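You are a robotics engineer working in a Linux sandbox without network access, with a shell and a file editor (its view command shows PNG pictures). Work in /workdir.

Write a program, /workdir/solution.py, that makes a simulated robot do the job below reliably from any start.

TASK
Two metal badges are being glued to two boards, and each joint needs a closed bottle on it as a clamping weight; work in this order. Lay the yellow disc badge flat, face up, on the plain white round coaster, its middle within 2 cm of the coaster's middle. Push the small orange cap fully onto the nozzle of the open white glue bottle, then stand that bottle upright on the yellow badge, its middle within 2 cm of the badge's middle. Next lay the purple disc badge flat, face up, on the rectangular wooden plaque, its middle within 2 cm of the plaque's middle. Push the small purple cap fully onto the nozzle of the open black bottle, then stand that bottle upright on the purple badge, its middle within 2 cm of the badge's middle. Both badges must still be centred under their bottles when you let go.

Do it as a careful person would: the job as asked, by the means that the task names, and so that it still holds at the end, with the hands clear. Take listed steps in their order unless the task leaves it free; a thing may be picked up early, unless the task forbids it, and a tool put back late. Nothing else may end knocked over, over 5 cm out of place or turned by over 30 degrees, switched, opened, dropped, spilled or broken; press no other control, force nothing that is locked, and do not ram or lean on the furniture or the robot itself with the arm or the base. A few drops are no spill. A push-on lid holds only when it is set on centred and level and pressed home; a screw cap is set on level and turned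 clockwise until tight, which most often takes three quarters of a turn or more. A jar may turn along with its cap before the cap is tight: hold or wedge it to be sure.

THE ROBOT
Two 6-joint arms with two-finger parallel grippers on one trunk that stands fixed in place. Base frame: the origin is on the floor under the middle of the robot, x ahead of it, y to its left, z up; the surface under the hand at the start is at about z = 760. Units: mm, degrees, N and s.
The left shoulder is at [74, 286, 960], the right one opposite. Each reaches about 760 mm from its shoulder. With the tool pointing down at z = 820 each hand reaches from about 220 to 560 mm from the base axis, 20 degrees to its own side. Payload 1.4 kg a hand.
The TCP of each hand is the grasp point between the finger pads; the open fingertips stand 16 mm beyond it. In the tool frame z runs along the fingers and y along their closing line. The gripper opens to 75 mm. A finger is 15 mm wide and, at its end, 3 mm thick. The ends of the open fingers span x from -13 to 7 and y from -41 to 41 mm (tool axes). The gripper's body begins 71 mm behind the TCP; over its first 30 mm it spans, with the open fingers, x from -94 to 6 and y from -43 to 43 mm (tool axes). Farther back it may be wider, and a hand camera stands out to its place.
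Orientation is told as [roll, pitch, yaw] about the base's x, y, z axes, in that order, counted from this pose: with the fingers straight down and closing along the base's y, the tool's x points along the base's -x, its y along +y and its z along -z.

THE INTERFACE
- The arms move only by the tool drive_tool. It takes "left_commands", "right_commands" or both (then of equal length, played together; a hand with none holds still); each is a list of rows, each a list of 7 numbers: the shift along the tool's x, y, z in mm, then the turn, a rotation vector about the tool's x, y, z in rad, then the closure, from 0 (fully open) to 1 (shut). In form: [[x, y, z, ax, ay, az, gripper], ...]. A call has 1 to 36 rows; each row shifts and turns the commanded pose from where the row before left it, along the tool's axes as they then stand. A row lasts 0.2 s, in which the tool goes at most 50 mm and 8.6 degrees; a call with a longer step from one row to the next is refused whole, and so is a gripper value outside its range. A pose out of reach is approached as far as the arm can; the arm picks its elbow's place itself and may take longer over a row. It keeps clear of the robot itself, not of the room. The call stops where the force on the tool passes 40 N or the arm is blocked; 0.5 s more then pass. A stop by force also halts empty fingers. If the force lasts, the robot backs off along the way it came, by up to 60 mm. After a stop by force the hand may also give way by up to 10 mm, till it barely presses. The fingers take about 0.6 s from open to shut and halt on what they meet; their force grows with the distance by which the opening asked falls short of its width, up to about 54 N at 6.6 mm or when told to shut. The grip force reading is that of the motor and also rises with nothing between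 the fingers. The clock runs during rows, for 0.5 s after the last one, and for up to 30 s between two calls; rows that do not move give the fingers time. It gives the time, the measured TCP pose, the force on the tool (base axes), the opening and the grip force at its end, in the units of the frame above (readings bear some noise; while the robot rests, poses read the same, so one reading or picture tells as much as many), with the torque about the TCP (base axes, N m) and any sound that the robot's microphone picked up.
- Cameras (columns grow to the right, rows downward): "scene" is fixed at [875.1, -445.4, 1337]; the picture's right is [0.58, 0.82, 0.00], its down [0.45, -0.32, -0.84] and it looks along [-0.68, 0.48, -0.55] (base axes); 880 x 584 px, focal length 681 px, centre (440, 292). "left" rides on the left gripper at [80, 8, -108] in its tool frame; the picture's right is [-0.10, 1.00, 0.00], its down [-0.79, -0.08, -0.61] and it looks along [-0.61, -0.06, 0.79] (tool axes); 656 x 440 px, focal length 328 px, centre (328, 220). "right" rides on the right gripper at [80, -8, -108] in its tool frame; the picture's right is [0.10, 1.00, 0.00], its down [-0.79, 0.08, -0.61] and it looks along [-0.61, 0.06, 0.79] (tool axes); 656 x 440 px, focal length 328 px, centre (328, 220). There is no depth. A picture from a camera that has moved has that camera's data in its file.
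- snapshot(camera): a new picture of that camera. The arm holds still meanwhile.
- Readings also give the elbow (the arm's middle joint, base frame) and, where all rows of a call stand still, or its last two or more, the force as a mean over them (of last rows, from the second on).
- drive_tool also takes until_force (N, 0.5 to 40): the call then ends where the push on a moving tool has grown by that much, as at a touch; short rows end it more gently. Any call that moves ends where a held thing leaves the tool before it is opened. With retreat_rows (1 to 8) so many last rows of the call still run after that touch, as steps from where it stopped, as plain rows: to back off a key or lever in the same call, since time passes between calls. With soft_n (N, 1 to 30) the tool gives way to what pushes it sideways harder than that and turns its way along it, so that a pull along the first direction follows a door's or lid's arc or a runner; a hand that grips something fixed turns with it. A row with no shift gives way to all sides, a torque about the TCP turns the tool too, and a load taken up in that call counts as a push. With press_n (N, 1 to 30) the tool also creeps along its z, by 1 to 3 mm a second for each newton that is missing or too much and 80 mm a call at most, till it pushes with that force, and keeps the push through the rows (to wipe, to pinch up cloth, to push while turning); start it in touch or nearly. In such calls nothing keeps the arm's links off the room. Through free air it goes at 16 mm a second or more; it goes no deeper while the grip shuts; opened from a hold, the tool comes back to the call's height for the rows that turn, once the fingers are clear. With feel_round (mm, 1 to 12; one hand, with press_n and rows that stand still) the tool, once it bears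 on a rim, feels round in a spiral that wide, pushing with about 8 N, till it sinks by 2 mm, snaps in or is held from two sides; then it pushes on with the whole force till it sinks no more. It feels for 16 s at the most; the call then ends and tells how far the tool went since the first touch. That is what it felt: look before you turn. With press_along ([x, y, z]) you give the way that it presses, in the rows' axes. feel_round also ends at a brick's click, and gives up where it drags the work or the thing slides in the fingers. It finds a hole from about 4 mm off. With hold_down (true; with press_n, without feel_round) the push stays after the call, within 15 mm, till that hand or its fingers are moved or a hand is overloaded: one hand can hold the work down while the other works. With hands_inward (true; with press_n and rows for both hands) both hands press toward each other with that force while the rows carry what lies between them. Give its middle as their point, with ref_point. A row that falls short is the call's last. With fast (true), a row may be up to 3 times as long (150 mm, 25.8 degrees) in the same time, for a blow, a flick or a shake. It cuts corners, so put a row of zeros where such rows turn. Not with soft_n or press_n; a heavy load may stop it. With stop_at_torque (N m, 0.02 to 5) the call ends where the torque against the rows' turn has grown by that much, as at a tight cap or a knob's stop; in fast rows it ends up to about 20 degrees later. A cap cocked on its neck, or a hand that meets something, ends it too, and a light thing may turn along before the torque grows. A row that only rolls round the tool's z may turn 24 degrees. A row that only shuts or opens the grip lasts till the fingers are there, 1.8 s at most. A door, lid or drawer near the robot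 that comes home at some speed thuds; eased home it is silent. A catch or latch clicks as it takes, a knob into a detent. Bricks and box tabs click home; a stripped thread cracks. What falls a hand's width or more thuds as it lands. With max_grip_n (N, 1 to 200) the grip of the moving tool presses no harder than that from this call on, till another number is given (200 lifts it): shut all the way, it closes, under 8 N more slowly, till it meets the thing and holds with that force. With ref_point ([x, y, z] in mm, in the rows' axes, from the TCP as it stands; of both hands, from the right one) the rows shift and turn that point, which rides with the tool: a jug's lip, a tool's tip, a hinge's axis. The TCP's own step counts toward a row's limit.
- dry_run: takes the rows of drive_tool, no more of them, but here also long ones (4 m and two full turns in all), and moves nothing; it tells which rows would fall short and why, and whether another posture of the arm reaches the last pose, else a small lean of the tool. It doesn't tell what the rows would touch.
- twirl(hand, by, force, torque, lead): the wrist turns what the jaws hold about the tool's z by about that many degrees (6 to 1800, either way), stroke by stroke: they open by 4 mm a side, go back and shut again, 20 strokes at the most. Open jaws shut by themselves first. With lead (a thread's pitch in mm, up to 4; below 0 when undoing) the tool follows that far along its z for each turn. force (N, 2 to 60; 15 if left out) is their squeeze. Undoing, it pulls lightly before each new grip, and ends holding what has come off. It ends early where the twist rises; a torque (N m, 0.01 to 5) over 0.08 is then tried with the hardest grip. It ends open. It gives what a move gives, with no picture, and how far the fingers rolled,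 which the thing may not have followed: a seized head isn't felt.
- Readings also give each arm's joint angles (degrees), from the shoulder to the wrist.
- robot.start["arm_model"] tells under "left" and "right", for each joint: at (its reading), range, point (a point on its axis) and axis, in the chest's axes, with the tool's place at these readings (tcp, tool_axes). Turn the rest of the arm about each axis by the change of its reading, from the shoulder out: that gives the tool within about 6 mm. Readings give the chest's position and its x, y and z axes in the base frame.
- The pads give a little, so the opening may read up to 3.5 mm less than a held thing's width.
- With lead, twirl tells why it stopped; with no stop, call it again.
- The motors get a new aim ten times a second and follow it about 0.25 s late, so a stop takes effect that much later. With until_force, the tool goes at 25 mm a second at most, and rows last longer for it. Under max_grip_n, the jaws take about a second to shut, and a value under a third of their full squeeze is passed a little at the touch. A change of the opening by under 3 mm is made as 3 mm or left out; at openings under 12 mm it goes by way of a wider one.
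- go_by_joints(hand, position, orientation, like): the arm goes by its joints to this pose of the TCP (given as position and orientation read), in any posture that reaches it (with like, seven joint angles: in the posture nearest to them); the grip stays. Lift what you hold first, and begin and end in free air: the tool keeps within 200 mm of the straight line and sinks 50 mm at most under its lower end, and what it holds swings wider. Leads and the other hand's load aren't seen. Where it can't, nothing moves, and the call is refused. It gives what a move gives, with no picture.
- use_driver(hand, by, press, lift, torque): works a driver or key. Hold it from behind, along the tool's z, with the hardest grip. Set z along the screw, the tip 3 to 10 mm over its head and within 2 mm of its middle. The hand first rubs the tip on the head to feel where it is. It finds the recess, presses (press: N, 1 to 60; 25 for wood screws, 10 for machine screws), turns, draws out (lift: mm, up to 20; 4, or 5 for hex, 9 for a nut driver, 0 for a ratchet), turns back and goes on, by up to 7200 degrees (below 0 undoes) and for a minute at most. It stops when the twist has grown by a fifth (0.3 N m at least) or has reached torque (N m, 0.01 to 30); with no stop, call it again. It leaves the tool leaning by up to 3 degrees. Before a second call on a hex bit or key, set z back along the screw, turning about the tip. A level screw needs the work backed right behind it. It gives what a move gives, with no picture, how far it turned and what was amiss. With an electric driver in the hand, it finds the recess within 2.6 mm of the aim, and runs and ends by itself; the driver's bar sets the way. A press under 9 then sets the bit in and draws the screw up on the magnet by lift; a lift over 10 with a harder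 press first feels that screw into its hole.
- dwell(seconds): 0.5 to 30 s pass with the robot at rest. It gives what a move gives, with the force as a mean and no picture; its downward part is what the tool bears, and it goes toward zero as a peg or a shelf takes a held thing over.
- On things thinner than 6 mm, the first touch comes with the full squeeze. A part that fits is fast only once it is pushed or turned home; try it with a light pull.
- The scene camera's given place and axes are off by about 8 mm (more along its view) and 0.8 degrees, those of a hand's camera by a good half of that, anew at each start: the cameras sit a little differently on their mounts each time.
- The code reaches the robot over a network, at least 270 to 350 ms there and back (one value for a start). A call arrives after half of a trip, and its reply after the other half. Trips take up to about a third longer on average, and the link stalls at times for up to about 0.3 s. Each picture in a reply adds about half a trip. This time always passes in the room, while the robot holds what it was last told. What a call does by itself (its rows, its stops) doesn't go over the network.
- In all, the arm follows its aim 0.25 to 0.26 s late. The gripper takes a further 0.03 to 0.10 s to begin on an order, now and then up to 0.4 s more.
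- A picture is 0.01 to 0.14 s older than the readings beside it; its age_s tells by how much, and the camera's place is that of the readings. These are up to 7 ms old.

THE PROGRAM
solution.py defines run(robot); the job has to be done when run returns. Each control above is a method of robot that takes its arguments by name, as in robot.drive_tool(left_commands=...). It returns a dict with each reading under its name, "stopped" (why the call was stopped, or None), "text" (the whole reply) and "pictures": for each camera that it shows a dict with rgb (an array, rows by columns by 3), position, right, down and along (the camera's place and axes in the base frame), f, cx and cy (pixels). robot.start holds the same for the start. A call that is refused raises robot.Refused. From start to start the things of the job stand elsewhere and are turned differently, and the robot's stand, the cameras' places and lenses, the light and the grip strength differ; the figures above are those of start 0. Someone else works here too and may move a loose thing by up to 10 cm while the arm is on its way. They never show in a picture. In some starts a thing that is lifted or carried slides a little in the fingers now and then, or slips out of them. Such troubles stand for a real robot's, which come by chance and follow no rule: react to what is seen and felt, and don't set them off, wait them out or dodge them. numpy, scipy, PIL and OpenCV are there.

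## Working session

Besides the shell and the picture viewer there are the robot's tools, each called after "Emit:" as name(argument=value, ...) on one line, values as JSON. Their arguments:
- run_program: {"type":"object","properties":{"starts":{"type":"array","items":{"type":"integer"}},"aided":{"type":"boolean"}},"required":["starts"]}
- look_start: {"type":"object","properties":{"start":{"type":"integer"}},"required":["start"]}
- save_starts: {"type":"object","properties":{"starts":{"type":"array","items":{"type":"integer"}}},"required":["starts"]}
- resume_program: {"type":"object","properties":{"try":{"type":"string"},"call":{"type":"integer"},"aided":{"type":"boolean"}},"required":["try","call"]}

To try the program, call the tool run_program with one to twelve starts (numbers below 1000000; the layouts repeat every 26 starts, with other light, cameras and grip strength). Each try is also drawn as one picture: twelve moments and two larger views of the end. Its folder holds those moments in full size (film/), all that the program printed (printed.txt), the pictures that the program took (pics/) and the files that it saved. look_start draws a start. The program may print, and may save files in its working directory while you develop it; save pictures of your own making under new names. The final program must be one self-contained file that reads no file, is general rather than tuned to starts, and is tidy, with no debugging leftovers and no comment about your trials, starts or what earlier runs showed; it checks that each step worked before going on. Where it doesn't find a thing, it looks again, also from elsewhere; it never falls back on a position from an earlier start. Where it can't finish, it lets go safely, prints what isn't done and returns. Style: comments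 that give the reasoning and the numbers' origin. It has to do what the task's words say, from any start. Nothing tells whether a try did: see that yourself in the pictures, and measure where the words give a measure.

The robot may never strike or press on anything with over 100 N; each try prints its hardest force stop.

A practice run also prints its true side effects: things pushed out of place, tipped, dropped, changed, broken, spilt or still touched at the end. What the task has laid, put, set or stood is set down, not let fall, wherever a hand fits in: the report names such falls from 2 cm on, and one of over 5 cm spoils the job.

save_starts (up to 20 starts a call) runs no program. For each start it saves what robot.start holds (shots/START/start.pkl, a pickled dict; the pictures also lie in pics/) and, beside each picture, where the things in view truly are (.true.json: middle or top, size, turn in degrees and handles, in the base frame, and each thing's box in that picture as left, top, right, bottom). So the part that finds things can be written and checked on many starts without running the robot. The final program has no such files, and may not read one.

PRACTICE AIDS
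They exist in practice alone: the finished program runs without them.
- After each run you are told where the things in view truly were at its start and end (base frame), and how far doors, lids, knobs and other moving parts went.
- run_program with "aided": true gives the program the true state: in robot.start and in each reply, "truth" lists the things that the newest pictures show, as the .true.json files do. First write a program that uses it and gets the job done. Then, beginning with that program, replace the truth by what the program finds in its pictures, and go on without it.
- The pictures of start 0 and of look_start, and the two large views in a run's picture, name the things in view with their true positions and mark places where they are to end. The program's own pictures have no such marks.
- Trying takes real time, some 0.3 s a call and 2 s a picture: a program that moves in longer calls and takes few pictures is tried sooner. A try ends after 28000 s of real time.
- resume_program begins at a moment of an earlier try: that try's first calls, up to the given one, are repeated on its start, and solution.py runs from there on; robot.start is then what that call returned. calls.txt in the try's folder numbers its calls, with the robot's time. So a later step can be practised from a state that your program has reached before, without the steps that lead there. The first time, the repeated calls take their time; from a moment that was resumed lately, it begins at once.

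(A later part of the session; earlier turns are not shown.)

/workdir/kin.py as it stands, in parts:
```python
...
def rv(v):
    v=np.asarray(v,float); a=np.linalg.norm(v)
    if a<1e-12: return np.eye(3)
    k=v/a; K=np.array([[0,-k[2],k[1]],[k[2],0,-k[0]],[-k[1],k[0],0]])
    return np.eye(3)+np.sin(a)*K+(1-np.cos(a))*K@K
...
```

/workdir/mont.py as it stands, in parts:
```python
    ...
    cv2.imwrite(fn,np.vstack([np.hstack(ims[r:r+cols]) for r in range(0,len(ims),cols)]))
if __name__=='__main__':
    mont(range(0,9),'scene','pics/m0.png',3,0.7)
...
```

Emit:
run_program(starts=[4], aided=true)

```text
start 4: the program ran to its end; ended at 57 s after 55 calls; force stops 0; side effects: none; picture: runs/005_start4/film.png
truly, at the start (base frame, mm): badge blank middle [360.0, 170.0, 763.0], turned -90.0 degrees; blank coaster middle [450.0, 130.0, 762.0], turned -90.0 degrees; glue bottle middle [450.0, 250.0, 832.0], turned -90.0 degrees; badge blank middle [350.0, -120.0, 763.0], turned -90.0 degrees; wooden plaque middle [450.0, -70.0, 767.0], turned -90.0 degrees; resin bottle middle [450.0, -210.0, 832.0], turned -90.0 degrees; resin bottle cap middle [350.0, 70.0, 773.0], turned -90.0 degrees; glue bottle cap middle [350.0, -10.0, 773.0], turned -90.0 degrees; order card middle [570.0, 360.0, 760.0], turned -86.0 degrees
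truly, at the end (base frame, mm): badge blank middle [360.0, 170.0, 763.0], turned -90.0 degrees; blank coaster middle [450.0, 130.0, 762.0], turned -90.0 degrees; glue bottle middle [450.0, 250.0, 832.0], turned -90.0 degrees; badge blank middle [350.0, -120.0, 763.0], turned -90.0 degrees; wooden plaque middle [450.0, -70.0, 767.0], turned -90.0 degrees; resin bottle middle [450.0, -210.0, 832.0], turned -90.0 degrees; resin bottle cap middle [350.0, 70.0, 773.0], turned -90.0 degrees; glue bottle cap middle [350.0, -10.0, 773.0], turned -90.0 degrees; order card middle [570.0, 360.0, 760.0], turned -86.0 degrees; toy brick box middle [659.0, -2.0, 775.0], turned -170.0 degrees; square highlighter middle [690.0, -62.0, 767.0], turned 88.0 degrees; small eraser middle [721.0, 39.0, 765.0], turned -17.0 degrees; eraser middle [620.0, 500.0, 766.0], turned -70.0 degrees; flamingo pencil pouch zip slider middle [696.0, -81.0, 785.0], slid to 0.0 (shut 0.0, open 209.0); flamingo pencil pouch flap middle [640.0, -178.0, 773.0], turned to -0.0 degrees (shut 0.0, open 40.0); highlighter cap middle [726.0, -52.0, 769.0], turned 87.0 degrees
truly, parts that move: flamingo pencil pouch zip slider slides from 0 (shut) to 209 (open) mm: 0 at the start, 0 to 0 on the way, 0 at the end; flamingo pencil pouch flap turns from 0 (shut) to 40 (open) degrees: -0 at the start, -0 to -0 on the way, -0 at the end; mailer lid turns from 0 (shut) to 115 (open) degrees: 105 at the start, 105 to 105 on the way, 105 at the end
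 12.1 cmd [360. 170. 810.] err [-0.2  0.   1.3] [-0.5 -0.3 -0. ] F [-2.6, 1.2, 1.3] w 75.0 None []
13 left t 14.6 cmd [330. 100. 860.] err [-0.6 -0.3 -2.5] [ 0.2  0.5 -0. ] F [6.5, -3.1, -0.7] w 75.0 None []
15 left t 16.4 cmd [345.  73. 810.] err [-4.4  2.3 -0.1] [ 0.1  0.5 -0.2] F [-3.6, 3.9, 1.2] w 75.0 None []
17 left t 18.5 cmd [345.  73. 810.] err [-1.6 -0.2  0.5] [ 0.2  0.2 -0.2] F [-2.0, 2.6, 0.7] w 0.0 None []
19 left t 20.3 cmd [345.  73. 810.] err [-1.6 -0.3  0.6] [ 0.1  0.2 -0.2] F [-1.1, 1.1, -0.3] w 15.0 None []
21 left t 22.1 cmd [345.   0. 820.] err [ 0.7 12.7  1.8] [-0.4 -0.3  2. ] F [-1.3, 1.0, 1.1] w 37.0 None []
23 left t 25.0 cmd [350. 200. 960.] err [-6.7  9.7 -7.8] [0.2 0.4 1.1] F [0.1, 0.4, -0.4] w 75.0 None []
25 left t 26.9 cmd [400. 255. 950.] err [-8.5 11.2 -3.6] [0.3 0.5 1.5] F [1.1, -1.7, 1.2] w 75.0 None []
27 left t 28.7 cmd [380. 258. 890.] err [-4.1 11.1 -0.5] [ 0.2 -0.   1.7] F [4.2, -2.9, 2.3] w 75.0 None []
29 left t 30.5 cmd [420. 253. 950.] err [-8.9 12.7 -3.3] [ 0.2 -0.2  1.7] F [-6.2, 0.0, -2.5] w 75.0 None []
31 left t 32.1 cmd [450. 250. 935.] err [-11.8  13.1  -2.4] [0.2 0.4 1.7] F [-5.2, 0.4, -1.8] w 75.0 None []
33 right t 34.5 cmd [ 330. -150. 1000.] err [ 0.4  1.5 -1.5] [-0.5  0.2 -0.1] F [4.9, 4.1, 2.3] w 75.0 None []
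35 right t 36.6 cmd [ 380. -220.  950.] err [-0.2 -1.5 -1.2] [-0.4  0.5 -0.1] F [-0.5, 1.6, -0.3] w 75.0 None []
37 right t 38.4 cmd [ 380. -225.  890.] err [0.9 0.5 2.6] [-0.2 -0.4 -0.2] F [1.7, 2.9, 2.8] w 75.0 None []
39 right t 40.2 cmd [ 420. -220.  950.] err [-1.3 -1.4 -0.3] [-0.2 -0.3 -0.1] F [-5.8, -1.3, -2.8] w 75.0 None []
41 right t 41.8 cmd [ 450. -210.  935.] err [-5.6 -4.  -2.1] [-0.4  0.5  0.1] F [-6.1, -1.6, -1.2] w 75.0 None []
43 right t 44.6 cmd [380. -50. 980.] err [ 1.8 -1.9 -0.7] [-0.  -0.4 -0.6] F [-3.5, -3.1, -0.5] w 75.0 None []
45 right t 46.7 cmd [400.  30. 960.] err [-0.2 -5.2  0.2] [-0.2  0.1 -0.6] F [-4.8, -4.0, -1.9] w 75.0 None []
47 right t 48.7 cmd [430.  80. 900.] err [ 0.8 -4.2  1.2] [-0.5  0.3 -0.8] F [-5.0, -3.4, 0.5] w 75.0 None []
49 left t 50.7 cmd [350. 230. 950.] err [-1.3 11.7 -1. ] [-0.3 -0.5  1.3] F [4.2, 1.4, 0.3] w 75.0 None []
50 left t 52.2 cmd [350. 230. 850.] err [-4.  11.2  0.4] [-0.3 -0.3  1.2] F [2.9, -0.5, 1.5] w 75.0 None []
51 right t 53.7 cmd [350. 110. 850.] err [ 2.9 -0.6 -4.5] [-0.6  0.3 -0.5] F [5.1, 4.5, -1.0] w 75.0 None []
53 left t 55.7 cmd [350. 230. 850.] err [-4.6 11.5 -1. ] [ 0.  -0.1  1.4] F [-1.0, 1.1, -0.2] w 0.0 None []
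```

```bash
cd /workdir; cat > show.py <<'E'
import pickle,cv2,numpy as np,sys,glob
def grid(ims,cols,fn):
    h=max(i.shape[0] for i in ims); w=max(i.shape[1] for i in ims)
    ims=[np.pad(i,((0,h-i.shape[0]),(0,w-i.shape[1]),(0,0))) for i in ims]
    while len(ims)%cols: ims.append(ims[0]*0)
    cv2.imwrite(fn,np.vstack([np.hstack(ims[r:r+cols]) for r in range(0,len(ims),cols)]))
def files(fs,cols=3,fn='pics/v.png',crop=None,sc=1):
    ims=[]
    for f in fs:
        im=cv2.imread(f)
        if crop: im=im[crop[1]:crop[3],crop[0]:crop[2]]
        im=cv2.resize(im,None,fx=sc,fy=sc,interpolation=cv2.INTER_CUBIC if sc>1 else cv2.INTER_AREA)
        cv2.putText(im,f.split('/')[-1][:-4],(5,18),0,0.6,(0,255,255),2); ims.append(im)
    grid(ims,cols,fn)
E
python3 - <<'E'
from show import *
fs=sorted(glob.glob('runs/005_start4/pics/*.png'))
print([f.split('/')[-1] for f in fs])
files(fs[6:15],3,'pics/v.png',sc=0.9)
files(fs[15:24],3,'pics/v2.png',sc=0.9)
files(fs[24:29],3,'pics/v3.png',sc=0.9)
L=pickle.load(open('runs/005_start4/log.pkl','rb'))
print(L[21][2]['text'][:1500])
E
```

```text
['000_left.png', '000_right.png', '000_scene.png', '002_left.png', '004_left.png', '007_left.png', '009_left.png', '011_left.png', '014_left.png', '016_left.png', '018_left.png', '021_left.png', '023_left.png', '025_left.png', '028_left.png', '030_left.png', '032_left.png', '035_left.png', '037_left.png', '039_right.png', '042_right.png', '044_right.png', '046_right.png', '049_right.png', '051_right.png', '053_right.png', '056_right.png', '061_right.png', '063_right.png', '064_scene.png']
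t: 22.1
left_position: [345.7, 12.7, 821.8]
left_orientation: [-0.1, -30.5, -42.9]
left_wrist_force: [-1.3, 1.0, 1.1]
left_moment: [0.02, -0.06, 0.1]
left_gripper_width: 37.0
left_gripper_force: 0.1
left_joint angles: [45.4, 22.4, 0.0, 118.7, 8.4, 91.2, 2.2]
left_elbow: [145.1, 214.0, 1204.1]
left hand out of reach, approached as far as the arm can: row 2 (row 2: the arm would meet the other arm; short by 11.0 mm and 1.0 degrees)
right_position: [263.2, -77.6, 1015.5]
right_orientation: [0.0, -0.4, 0.0]
right_wrist_force: [0.7, 1.1, 1.1]
right_moment: [0.01, 0.0, -0.01]
right_gripper_width: 75.0
right_gripper_force: 0.1
right_joint angles: [42.2, 13.6, 0.0, 81.2, 84.9, 90.3, 42.1]
right_elbow: [120.9, -245.1, 1217.1]
left joints allow a turn about the tool's z of: [0.0, -120.0]
chest position: [-0.1, 0.2, 959.9]
chest axes: [[1.0, 0.0, 0.0], [0.0, 1.0, 0.0], [0.0, 0.0, 1.0]]
```

View /workdir/pics/v.png

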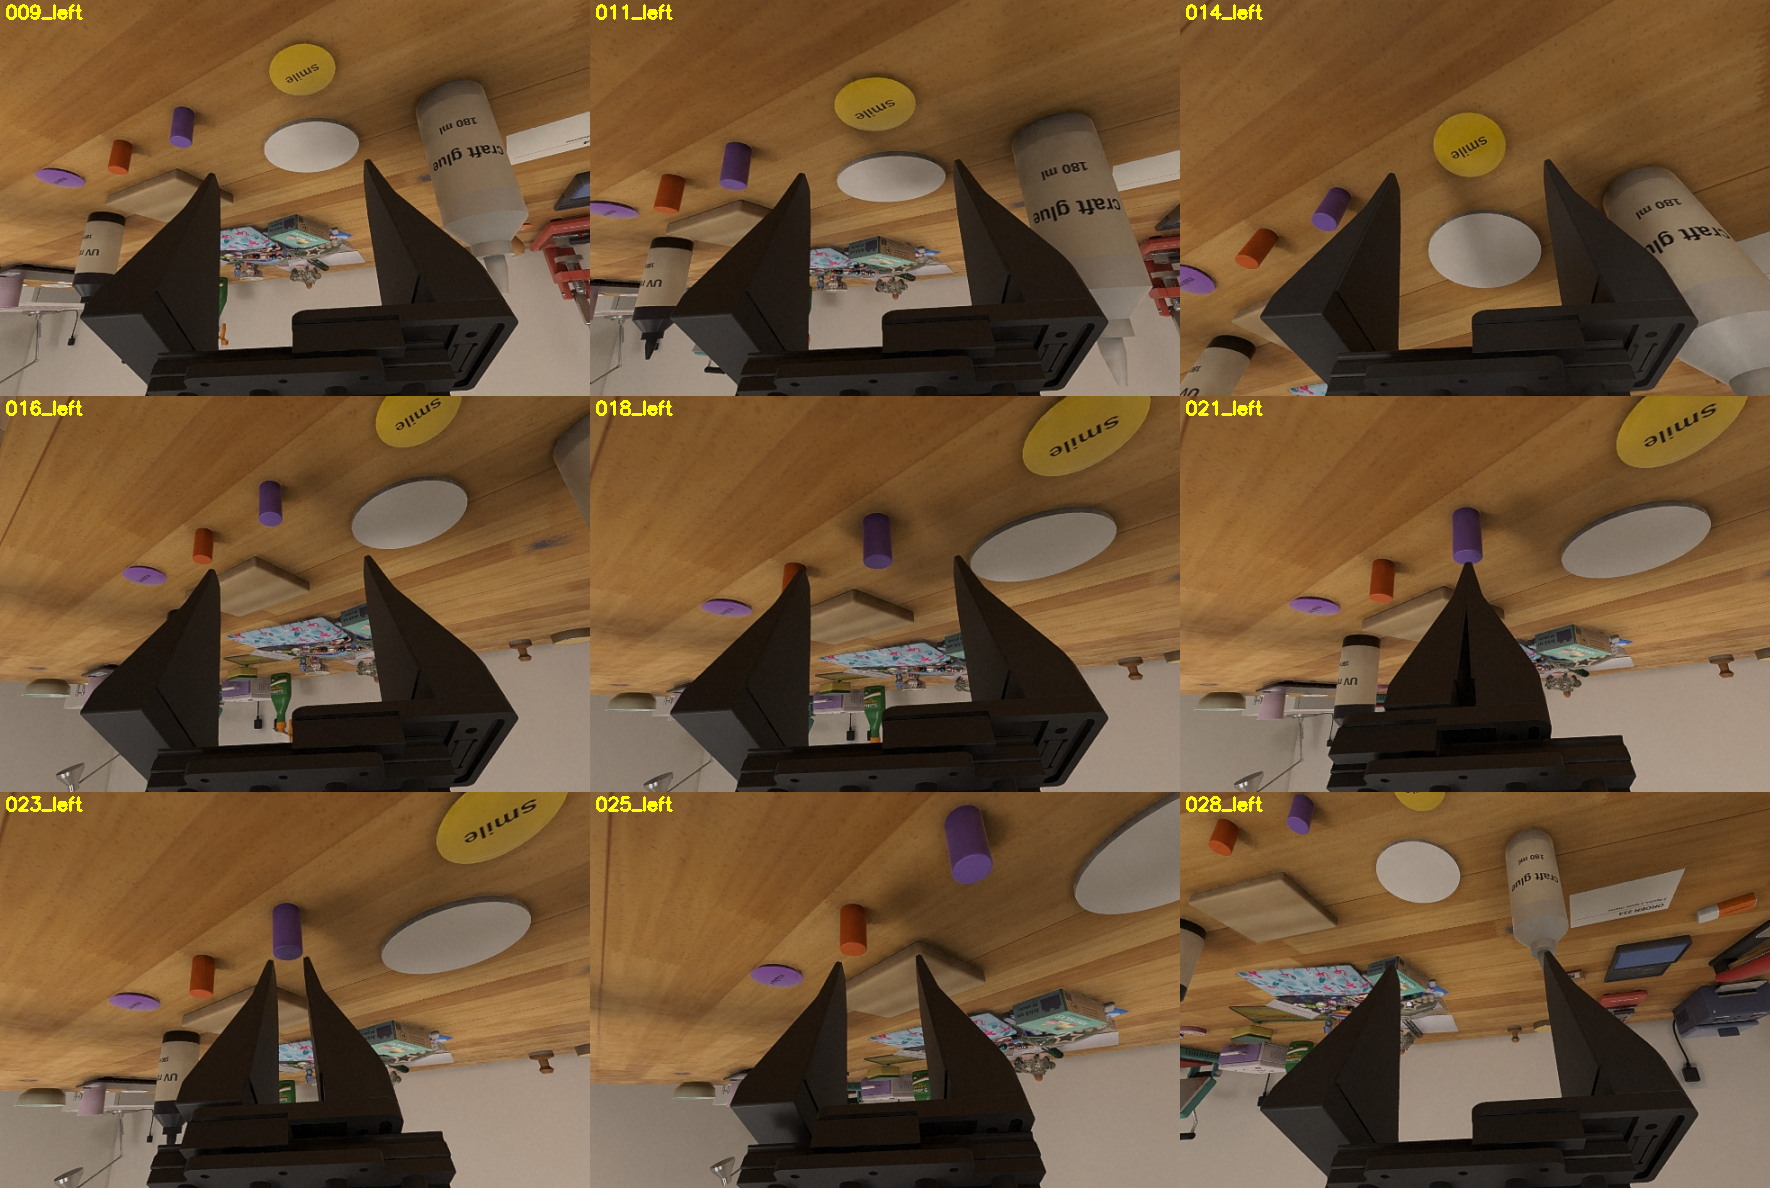

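View /workdir/pics/v2.png

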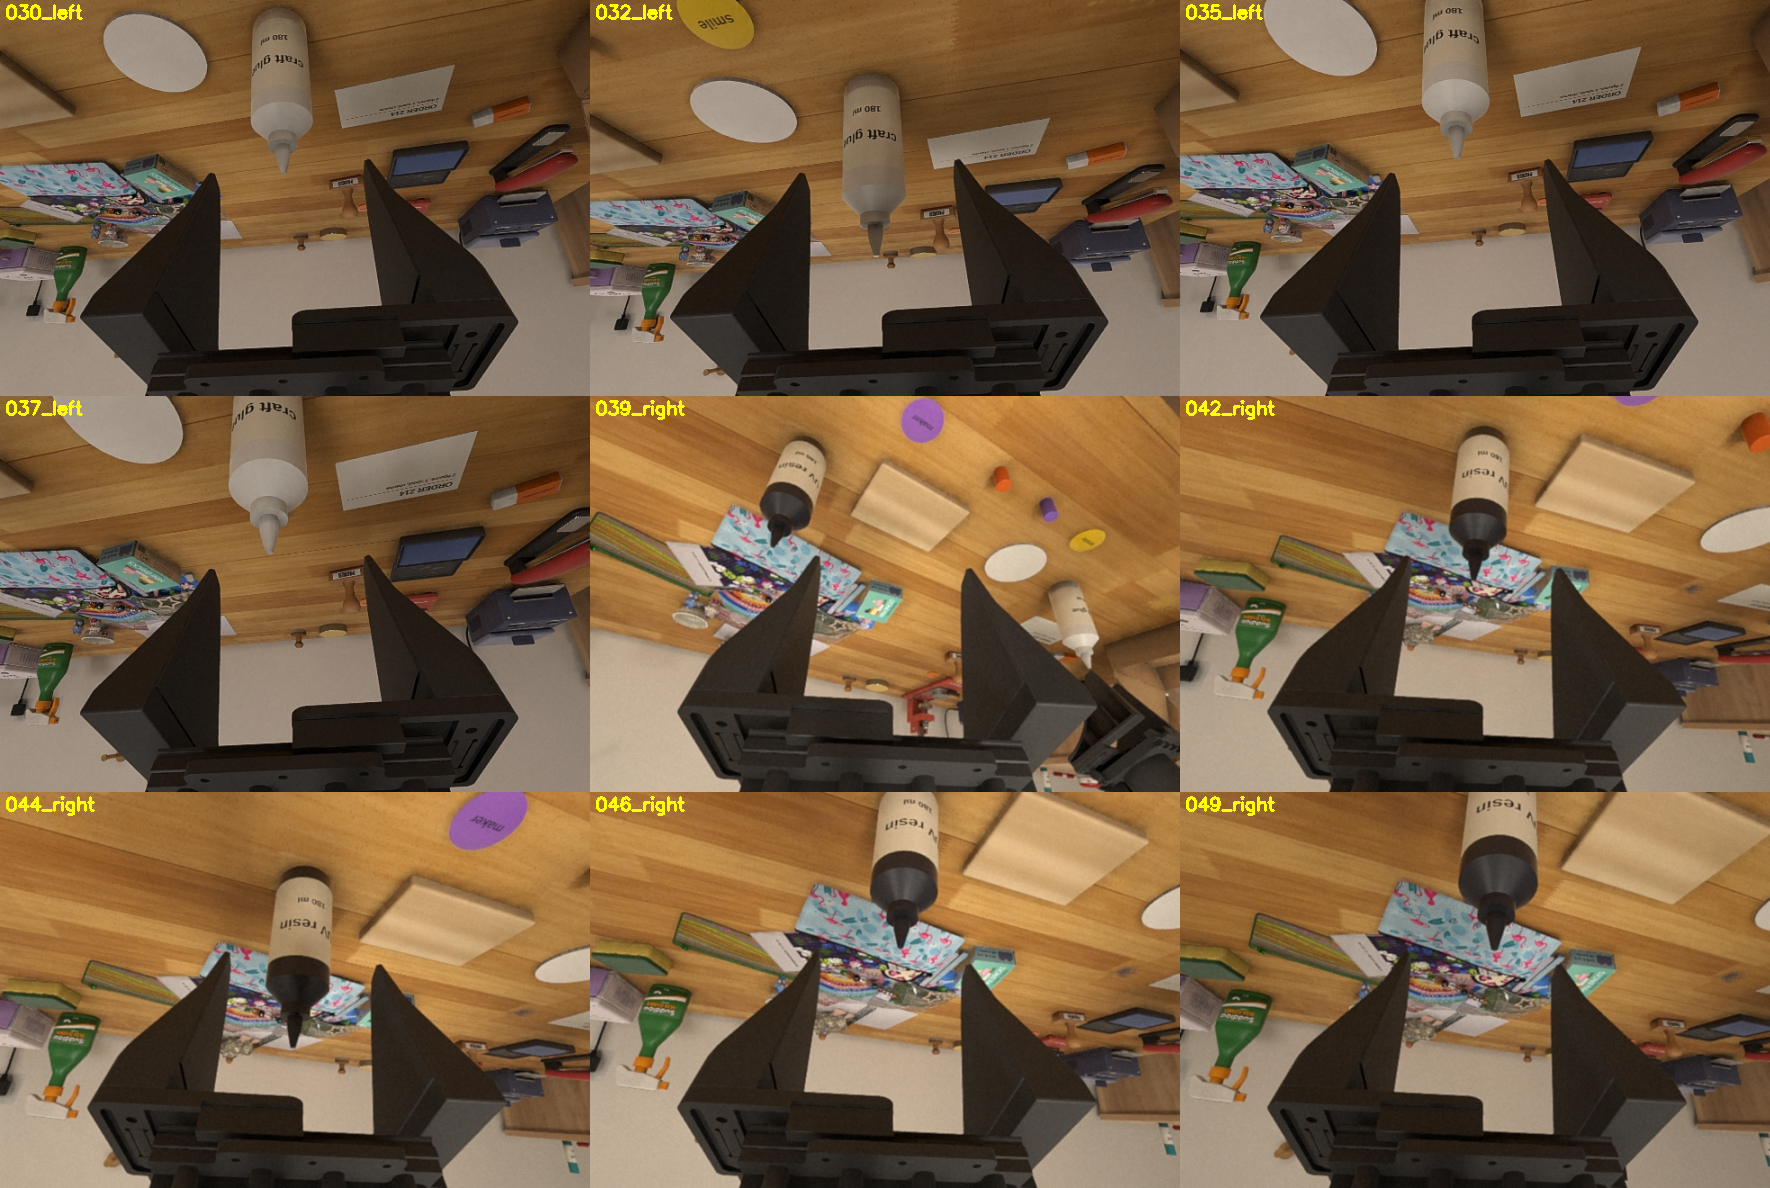

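View /workdir/pics/v3.png

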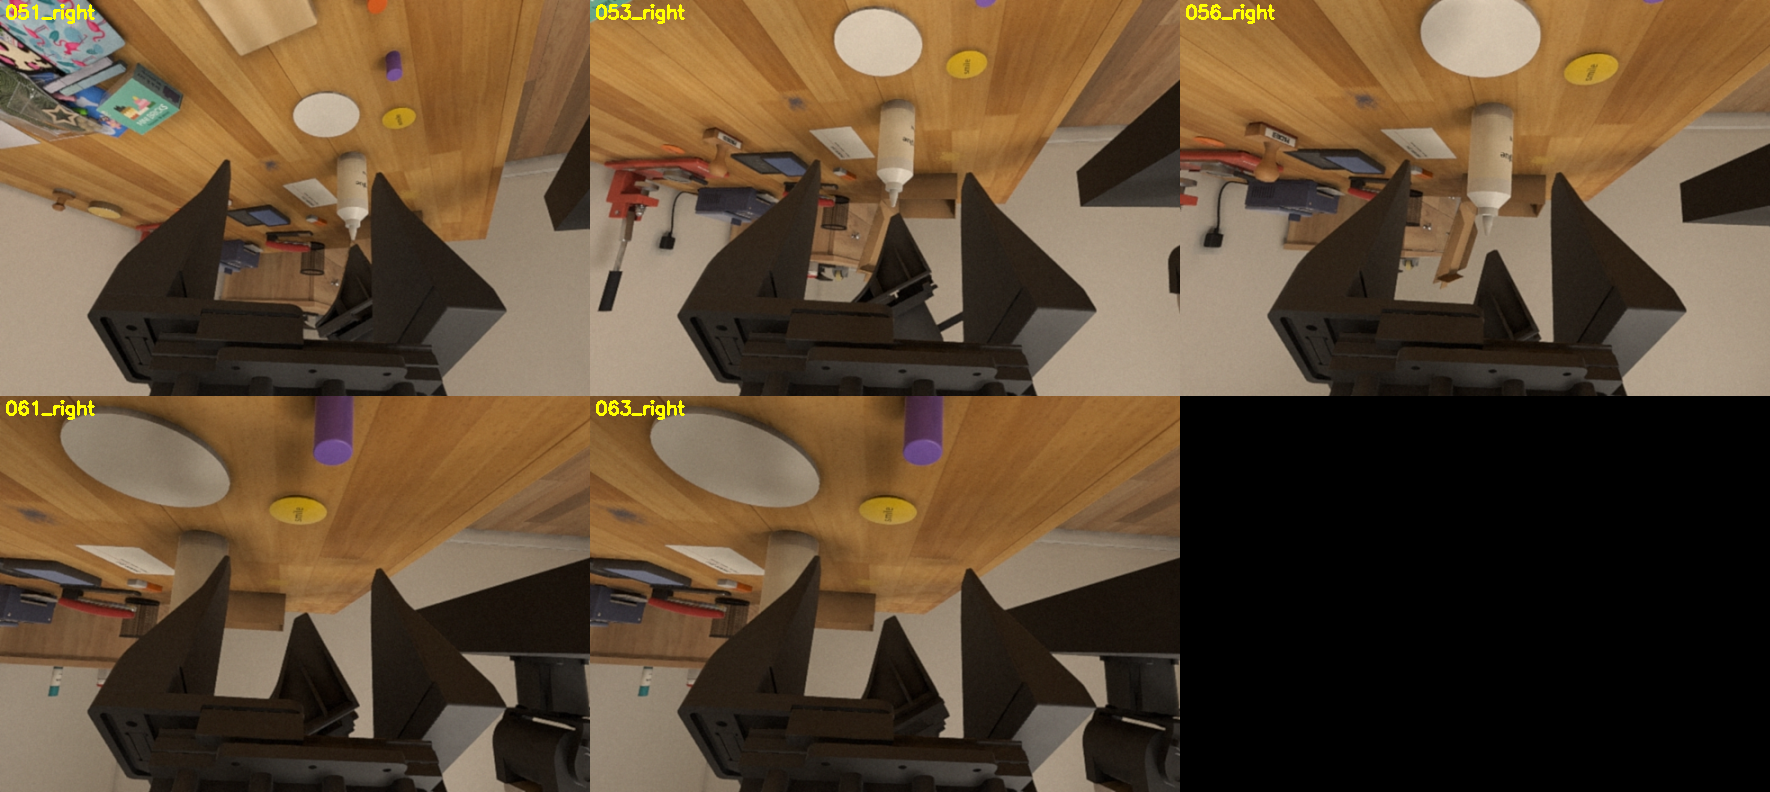

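```bash
cd /workdir; python3 - <<'E'
from show import *
d='runs/005_start4/pics/'
def cr(f,x0,y0,x1,y1,s,g=1):
    im=cv2.imread(d+f)[y0:y1,x0:x1]; im=(255*(im/255.)**g).astype(np.uint8)
    return cv2.resize(im,None,fx=s,fy=s,interpolation=cv2.INTER_CUBIC)
grid([cr('061_right.png',290,230,410,390,4.5,0.5),cr('011_left.png',460,110,640,440,2.2),cr('044_right.png',270,70,400,300,3.1,0.6),cr('032_left.png',250,70,380,300,3.1)],4,'pics/v.png')
E
```

```text
(no output)
```

View /workdir/pics/v.png

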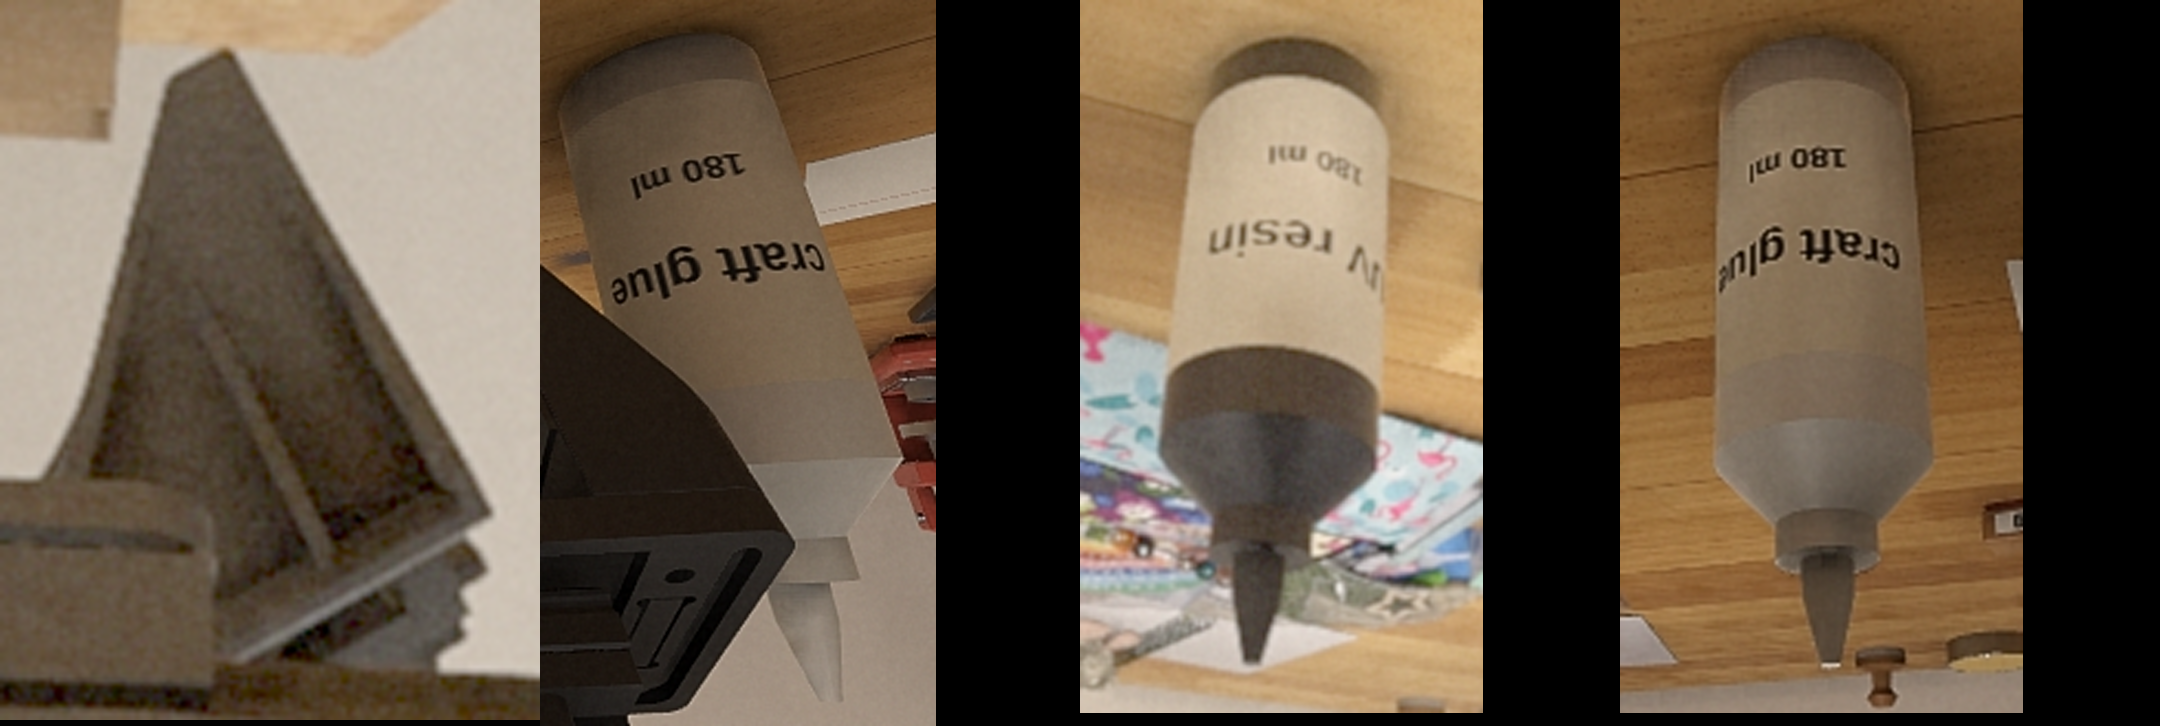

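```bash
cd /workdir; cat > vis0.py <<'E'
import cv2, numpy as np
from kin import *
from scipy.optimize import least_squares
class Cam:
    def __init__(s,pic):
        s.img=pic['rgb']; s.f=pic['f']; s.c=np.array([pic['cx'],pic['cy']])
        s.p=np.array(pic['position'],float)
        s.R=Rot.from_matrix(np.array([pic['right'],pic['down'],pic['along']]).T).as_matrix()
        s.k=0
    def moved(s,d):
        o=Cam.__new__(Cam); o.__dict__=dict(s.__dict__); o.p=s.p+d[:3]; o.R=rv(d[3:6])@s.R; return o
    def proj(s,P):
        Q=(np.asarray(P,float)-s.p)@s.R
        u=Q[...,:2]/np.maximum(Q[...,2:],1)
        u=u*(1+s.k*(u**2).sum(-1,keepdims=True))
        return s.f*u+s.c-0.5
A=np.linspace(0,2*np.pi,72,endpoint=False); CIRC=np.c_[np.cos(A),np.sin(A),0*A]
def revolve(profile):
    return [np.vstack([CIRC*r0+[0,0,z0],CIRC*r1+[0,0,z1]]) for (r0,z0),(r1,z1) in profile]
def box(a,b,h): return [np.array([[x*a/2,y*b/2,z] for x in(-1,1) for y in(-1,1) for z in (0,h)],float)]
BOT=[[(24,0),(24,96)],[(24,96),(11,112)],[(11,112),(11,120)],[(5.5,120),(5.5,125)],[(5.5,125),(2,144)]]
def outline(cam,parts,step=3):
    hulls=[]
    for P in parts:
        if ((P-cam.p)@cam.R[:,2]).min()<20: return np.zeros((0,3)),np.zeros((0,2)),[]
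        uv=cam.proj(P); i=cv2.convexHull(uv.astype(np.float32),returnPoints=False)[:,0]
        hulls.append((P[i],uv[i]))
    X=[];N=[]
    for k,(P,uv) in enumerate(hulls):
        e=np.roll(uv,-1,0)-uv; l=np.linalg.norm(e,axis=1)+1e-9; cs=np.r_[0,np.cumsum(l)]
        t=np.arange(0,cs[-1],step); j=np.searchsorted(cs,t,side='right')-1; a=((t-cs[j])/l[j])[:,None]
        x=P[j]*(1-a)+np.roll(P,-1,0)[j]*a; n=np.c_[e[j,1],-e[j,0]]/l[j,None]
        u=cam.proj(x); keep=np.ones(len(x),bool)
        for m,(_,o) in enumerate(hulls):
            if m!=k: keep&=~inside(o,u+n*1.0)
        X.append(x[keep]);N.append(n[keep])
    return np.vstack(X),np.vstack(N),[h[1] for h in hulls]
def inside(poly,u,margin=0):
    e=np.roll(poly,-1,0)-poly; n=np.c_[e[:,1],-e[:,0]]; n/=np.linalg.norm(n,axis=1)[:,None]+1e-9
    return ((u@n.T-(poly*n).sum(1))<margin).all(1)
def feat(img):
    x=np.log(img.astype(np.float32)+12)
    return np.dstack([x.mean(2)*0.6,(x[...,0]-x[...,1])*1.5,(x[...,1]-x[...,2])*1.5])
def edges(F,u,n,reach):
    t=np.arange(-reach-2,reach+2.01,0.5); tan=np.c_[-n[:,1],n[:,0]]
    S=0
    for o in (-1,0,1):
        g=(u[:,None]+n[:,None]*t[None,:,None]+o*tan[:,None]).astype(np.float32)
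        S=S+cv2.remap(F,g[...,0],g[...,1],cv2.INTER_LINEAR,borderMode=cv2.BORDER_REPLICATE)/3
    G=np.linalg.norm(S[:,6:]+S[:,5:-1]-S[:,1:-5]-S[:,:-6],axis=2)/2; t=t[3:-3]
    W=G*np.exp(-0.5*(t/reach)**2); j=np.clip(W.argmax(1),1,len(t)-2); i=np.arange(len(u))
    a,b,c=G[i,j-1],G[i,j],G[i,j+1]
    d=np.clip(0.5*(a-c)/np.minimum(a-2*b+c,-1e-6),-1,1)
    return t[j]+0.5*d,b
def truth_parts(t):
    c=np.array(t['centre']); n=t['name']; b=np.array([c[0],c[1],t['foot_top_z'][0]]) if 'foot_top_z' in t else None
    if n=='blank coaster': P=revolve([[(45,0),(45,4)]])
    elif n=='badge blank': P=revolve([[(19,0),(19,3)],[(19,3),(10,5.5)]])
    elif n.endswith('bottle'): P=revolve(BOT)
    elif n.endswith('bottle cap'): P=revolve([[(8,0),(8,27)]])
    elif n=='wooden plaque': P=box(90,130,14)
    else: return None
    return [p+b for p in P]
def draw(cam,objs,sc=2):
    im=cv2.resize(cam.img[:,:,::-1],None,fx=sc,fy=sc,interpolation=cv2.INTER_CUBIC)
    for P in objs:
        x,n,_=outline(cam,P)
        for u in cam.proj(x): cv2.circle(im,tuple(np.round(((u+0.5)*sc-0.5)*16).astype(int).tolist()),12,(0,255,0),-1,cv2.LINE_AA,4)
    return im
E
python3 - <<'E'
from vis0 import *
from show import *
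L=pickle.load(open('runs/005_start4/log.pkl','rb'))
objs=[p for p in map(truth_parts,L[0][2]['truth']) if p]
ims=[]
for i in (2,8,12,28,34,38):
    pic=list(L[i][2]['pictures'].values())[0]
    ims.append(draw(Cam(pic),objs,1))
grid(ims,3,'pics/v.png')
print(L[2][2]['truth'])
E
```

```text
[{'name': 'badge blank', 'centre': [360.0, 170.0, 763.0], 'size': [38.0, 38.0, 6.0], 'yaw': -90.0, 'tilt': 0, 'foot_top_z': [760.0, 766.0]}, {'name': 'blank coaster', 'centre': [450.0, 130.0, 762.0], 'size': [90.0, 90.0, 4.0], 'yaw': -90.0, 'tilt': 0, 'foot_top_z': [760.0, 764.0]}, {'name': 'glue bottle', 'centre': [450.0, 250.0, 832.0], 'size': [48.0, 48.0, 144.0], 'yaw': -90.0, 'tilt': 0, 'foot_top_z': [760.0, 904.0]}, {'name': 'badge blank', 'centre': [350.0, -120.0, 763.0], 'size': [38.0, 38.0, 6.0], 'yaw': -90.0, 'tilt': 0, 'foot_top_z': [760.0, 766.0]}, {'name': 'wooden plaque', 'centre': [450.0, -70.0, 767.0], 'size': [130.0, 90.0, 14.0], 'yaw': -90.0, 'tilt': 0, 'foot_top_z': [760.0, 774.0]}, {'name': 'resin bottle', 'centre': [450.0, -210.0, 832.0], 'size': [48.0, 48.0, 144.0], 'yaw': -90.0, 'tilt': 0, 'foot_top_z': [760.0, 904.0]}, {'name': 'resin bottle cap', 'centre': [350.0, 70.0, 773.0], 'size': [16.0, 16.0, 27.0], 'yaw': -90.0, 'tilt': 0, 'foot_top_z': [760.0, 787.0]}, {'name': 'glue bottle cap', 'centre': [350.0, -10.0, 773.0], 'size': [16.0, 16.0, 27.0], 'yaw': -90.0, 'tilt': 0, 'foot_top_z': [760.0, 787.0]}, {'name': 'order card', 'centre': [570.0, 360.0, 760.0], 'size': [127.0, 76.0, 0.0], 'yaw': -86.0, 'tilt': 0, 'foot_top_z': [760.0, 760.0]}, {'name': 'toy brick box', 'centre': [659.0, -2.0, 775.0], 'size': [92.0, 62.0, 26.0], 'yaw': -170.0, 'tilt': 2, 'foot_top_z': [760.0, 790.0]}]
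```

View /workdir/pics/v.png

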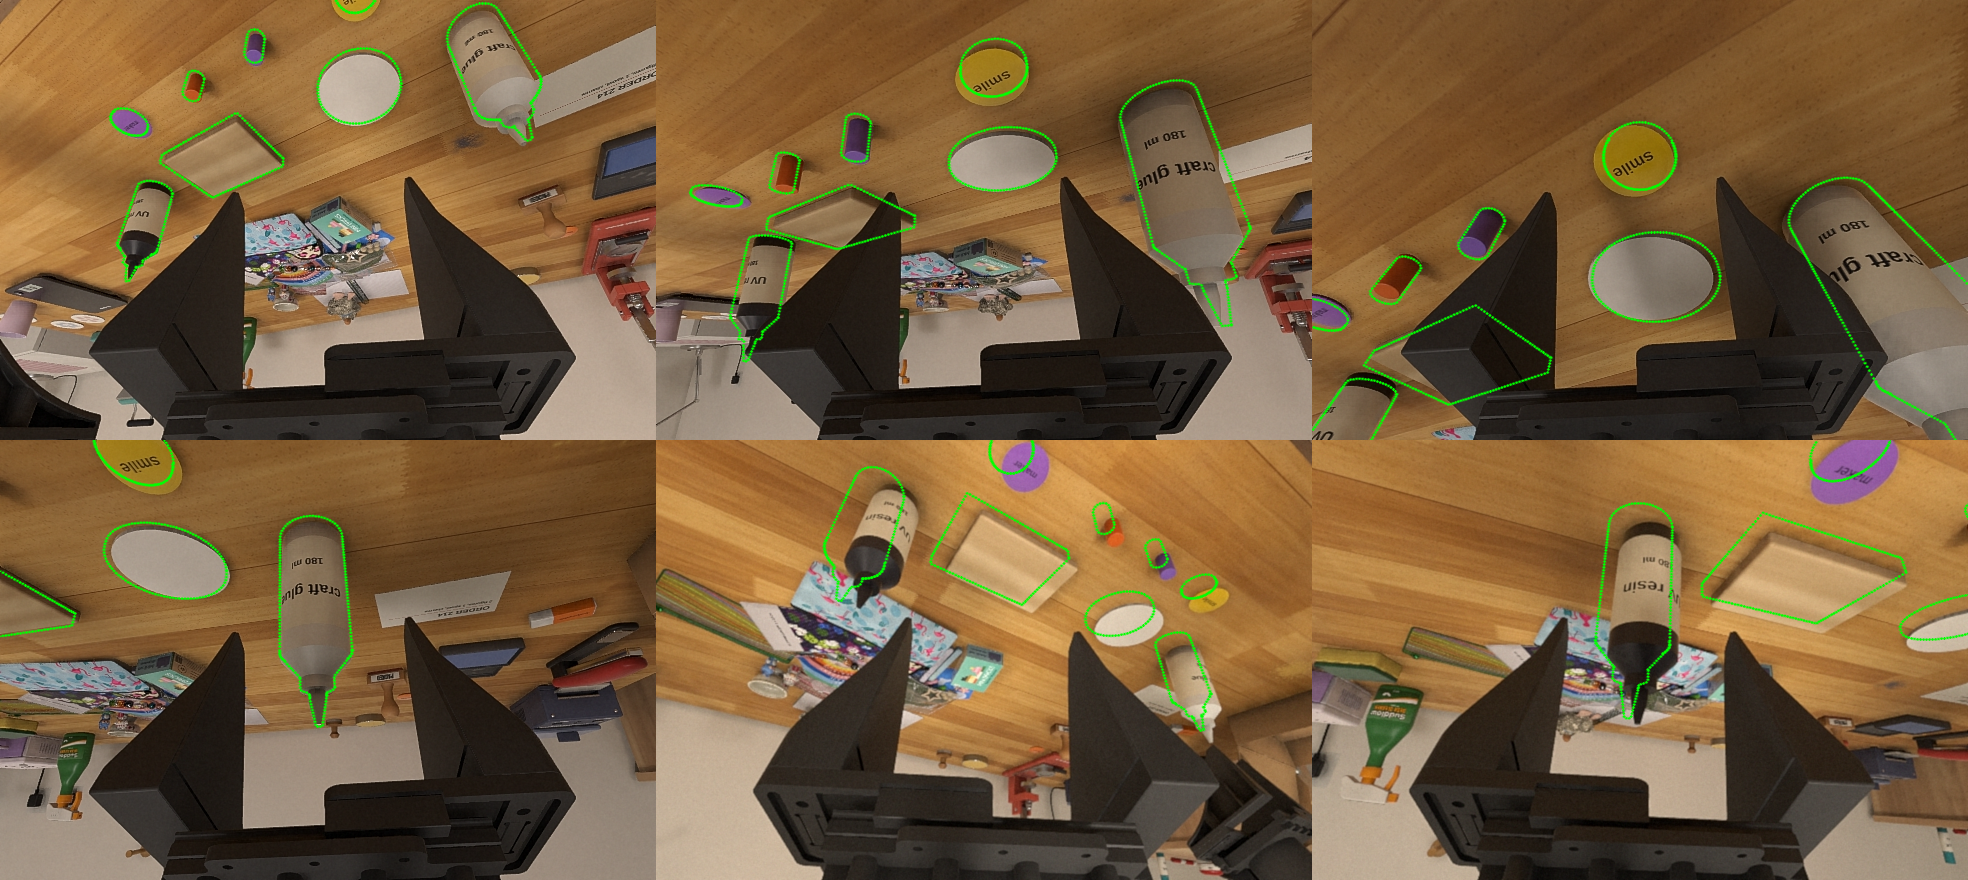

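```bash
cd /workdir; cat > cal0.py <<'E'
from vis0 import *
from show import *
np.set_printoptions(precision=2,suppress=True,linewidth=190)
def gmask(img):
    g=cv2.GaussianBlur(img,(0,0),1).astype(float); v=g.max(2); s=g.max(2)-g.min(2)
    m=((v<75)&(s<28)).astype(np.uint8); m=cv2.morphologyEx(m,cv2.MORPH_OPEN,np.ones((3,3)))
    n,l=cv2.connectedComponents(m); k=np.bincount(l[420:435,250:400].ravel())[1:].argmax()+1
    return cv2.dilate((l==k).astype(np.uint8),np.ones((13,13)))>0
def collect(cam,objs,mask):
    O=[outline(cam,P) for P in objs]; X=[];N=[];I=[]
    for i,(x,n,h) in enumerate(O):
        if not len(x): continue
        u=cam.proj(x); ok=(u[:,0]>4)&(u[:,0]<cam.img.shape[1]-5)&(u[:,1]>4)&(u[:,1]<cam.img.shape[0]-5)
        ui=np.clip(u,0,np.array(cam.img.shape[1::-1])-1).astype(int); ok&=~mask[ui[:,1],ui[:,0]]
        for j,(x2,_,h2) in enumerate(O):
            if j!=i and len(x2) and np.linalg.norm(x2.mean(0)[:2]-cam.p[:2])<np.linalg.norm(x.mean(0)[:2]-cam.p[:2]):
                for hh in h2: ok&=~inside(hh,u,3)
        X.append(x[ok]);N.append(n[ok]);I.append(np.full(ok.sum(),i))
    return np.vstack(X),np.vstack(N),np.concatenate(I)
def locate(cam0,objs,hand=True):
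    F=feat(cv2.GaussianBlur(cam0.img,(0,0),0.6)); mask=gmask(cam0.img) if hand else np.zeros(F.shape[:2],bool)
    X,N,I=collect(cam0,objs,mask); u=cam0.proj(X)
    Fb=cv2.GaussianBlur(F,(0,0),2); best=(-1,)
    for dx in range(-36,37,3):
        for dy in range(-36,37,3):
            w=cam0.R@np.array([dy,-dx,0])/cam0.f
            c=cam0.moved(np.r_[0,0,0,w]); uu=c.proj(X).astype(np.float32)
            a=cv2.remap(Fb,(uu+3*N)[None,:,0].astype(np.float32),(uu+3*N)[None,:,1].astype(np.float32),1,borderMode=1)-cv2.remap(Fb,(uu-3*N)[None,:,0].astype(np.float32),(uu-3*N)[None,:,1].astype(np.float32),1,borderMode=1)
            s=np.minimum(np.linalg.norm(a,axis=2),0.6).mean()
            if s>best[0]: best=(s,w)
    d=np.r_[0,0,0,best[1]]
    for reach in (10,8,6,4,3,2,2,2):
        cam=cam0.moved(d); X,N,I=collect(cam,objs,mask); u=cam.proj(X); t,g=edges(F,u,N,reach); tgt=u+N*t[:,None]
        w=np.clip(g/0.4,0,1)
        f=lambda d: np.r_[w*((cam0.moved(d).proj(X)-tgt)*N).sum(1),d[:3]/30]
        r=least_squares(f,d,loss='cauchy',f_scale=reach/5,x_scale=[1,1,1,.003,.003,.003]); d=r.x
    res=((cam0.moved(d).proj(X)-tgt)*N).sum(1)
    return d,cam0.moved(d),dict(X=X,N=N,I=I,tgt=tgt,w=w,res=res)
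if __name__=='__main__':
    L=pickle.load(open(sys.argv[1]+'/log.pkl','rb'))
    objs=[p for p in map(truth_parts,L[0][2]['truth']) if p]
    out=[];ims=[];last=L[0][2]
    for i,(name,kw,o) in enumerate(L):
        if 'left_position' in o: last=o
        for h,pic in o.get('pictures',{}).items():
            c0=Cam(pic); d,c,e=locate(c0,objs,h!='scene')
            print(i,h,'dp',d[:3],'dw',np.degrees(d[3:]),'n',len(e['X']),'objs',len(set(e['I'])),'mad %.2f'%np.median(np.abs(e['res'])),'' if h=='scene' else np.array(last[h+'_joint angles'])[J])
            out.append((i,h,pic,last,d,e)); ims.append(draw(c,objs,1)[:440,:656])
    pickle.dump(out,open(sys.argv[1]+'/cal.pkl','wb'))
    grid(ims[1:26:3],3,'pics/v.png')
E
python3 cal0.py runs/005_start4
```

```text
0 scene dp [ 9.4  -1.51 -7.38] dw [-0.31  0.86 -0.24] n 599 objs 8 mad 0.50 
0 right dp [-2.91  0.37  4.87] dw [-3.17 -0.52 -0.33] n 446 objs 8 mad 0.50 [42.2 13.6 81.2 84.9 90.3 42.1]
0 left dp [-2.28  2.61  1.66] dw [-0.66  0.11  0.25] n 451 objs 8 mad 0.49 [27.9 10.6 85.  84.3 89.5 27.7]
2 left dp [-9.13  5.4  -5.95] dw [-0.69 -0.97  0.11] n 569 objs 8 mad 0.46 [ 29.3  -0.2 100.3  60.3  91.7   4.5]
4 left dp [-6.29  3.76 -4.67] dw [-0.83 -0.89  0.69] n 390 objs 7 mad 0.40 [30.9 11.7 87.  81.2 90.3  5.9]
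6 left dp [-6.81  4.88 -4.11] dw [-0.81 -0.95 -0.04] n 547 objs 8 mad 0.59 [ 25.2  10.8 110.1  49.1  90.1   0.4]
8 left dp [-5.57  5.9  -4.67] dw [-0.62 -0.81 -0.44] n 617 objs 8 mad 0.65 [ 25.   -1.2 137.2  14.3  90.    0.1]
10 left dp [-3.68  6.16  0.44] dw [-0.37 -0.18 -0.48] n 668 objs 8 mad 0.52 [ 23.2   9.8 138.5   1.2  89.3  -1.4]
12 left dp [-4.12  6.93 -2.25] dw [-1.23 -0.95  0.34] n 574 objs 8 mad 0.99 [ 23.4  30.8 105.2  43.5  89.7  -1.6]
14 left dp [-6.2  11.35 -9.57] dw [-0.92 -1.73 -0.69] n 467 objs 7 mad 0.60 [ 36.8   4.9 131.2  14.5  90.7   1.5]
16 left dp [-4.52 10.36 -5.56] dw [-0.58 -1.12 -0.38] n 478 objs 6 mad 0.50 [ 39.1  16.6 130.3   3.6  91.8   3.5]
18 left dp [-4.33  9.36 -5.77] dw [-0.55 -1.2  -0.16] n 538 objs 7 mad 0.65 [ 39.2  17.1 129.5   3.7  91.9   3.4]
20 left dp [-4.35  9.83 -5.63] dw [-0.53 -1.17 -0.24] n 520 objs 7 mad 0.75 [ 39.2  17.  129.5   3.7  91.9   3.4]
22 left dp [-0.34  8.65  0.38] dw [ 0.49  0.44 -0.28] n 386 objs 5 mad 0.50 [ 45.4  22.4 118.7   8.4  91.2   2.2]
24 left dp [-13.45   5.45 -11.43] dw [-1.03 -2.1  -0.44] n 508 objs 7 mad 0.51 [ 19.3 -11.2 123.2  39.   95.3   9. ]
26 left dp [-9.36  5.52 -6.99] dw [-1.36 -1.32 -0.32] n 343 objs 3 mad 0.43 [  6.   -3.2 117.5  36.2  90.5   0.4]
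28 left dp [-9.52  5.71 -9.11] dw [-1.28 -1.96 -0.59] n 430 objs 4 mad 0.49 [  5.8  -3.2 131.3  21.9  90.4   0.3]
30 left dp [-8.49  5.33 -6.28] dw [-1.34 -1.15 -0.18] n 292 objs 3 mad 0.45 [  5.7   0.5 114.   35.3  90.4   0.3]
32 left dp [-6.99  5.43 -5.38] dw [-1.48 -0.8  -0.21] n 270 objs 3 mad 0.44 [  5.7   7.5 109.6  33.3  90.3   0.2]
34 right dp [-4.64 -4.57  4.53] dw [-2.21  0.54 -0.8 ] n 584 objs 8 mad 0.85 [ 29.7  -0.1 100.4  60.3  92.    4.4]
36 right dp [-19.    -3.05  -3.9 ] dw [-1.83 -1.31 -1.4 ] n 417 objs 5 mad 0.55 [ 14.1  -4.1 117.8  36.8  90.8   0.9]
38 right dp [-15.02  -5.39  -4.19] dw [-1.22 -0.97 -1.07] n 479 objs 4 mad 0.59 [ 13.5  -1.  128.6  22.1  90.5   0.4]
40 right dp [-16.44  -5.83  -0.  ] dw [-1.37 -0.76 -0.89] n 343 objs 3 mad 0.56 [ 12.4   3.5 110.3  36.   90.   -0.5]
42 right dp [-16.24  -7.83  -2.08] dw [-1.13 -1.23 -0.85] n 319 objs 3 mad 0.50 [ 12.7  10.5 106.   34.1  90.   -0.5]
44 right dp [-1.9  -6.04  6.97] dw [-3.27  0.19 -1.23] n 311 objs 6 mad 0.37 [ 35.1  12.5  93.   46.5  78.3 -21.5]
46 right dp [ 2.83 -9.37  0.23] dw [-2.63  0.84 -1.27] n 268 objs 4 mad 0.40 [ 38.5  21.6  88.5  35.8  67.9 -29. ]
48 right dp [ 3.69 -8.72  1.45] dw [-3.32  0.97 -1.25] n 288 objs 3 mad 0.38 [ 39.4  35.1  83.8  24.1  63.3 -30.6]
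52 right dp [  5.76 -13.24   0.18] dw [-3.09  0.48 -1.09] n 342 objs 4 mad 0.21 [ 47.9  35.2  97.2  11.5  62.2 -32.2]
54 right dp [  5.57 -13.1    0.21] dw [-3.12  0.44 -1.1 ] n 342 objs 4 mad 0.20 [ 48.   35.2  97.2  11.5  62.2 -32.2]
55 scene dp [ 9.03  2.07 -8.01] dw [-0.51  0.87 -0.09] n 597 objs 8 mad 0.50 
```

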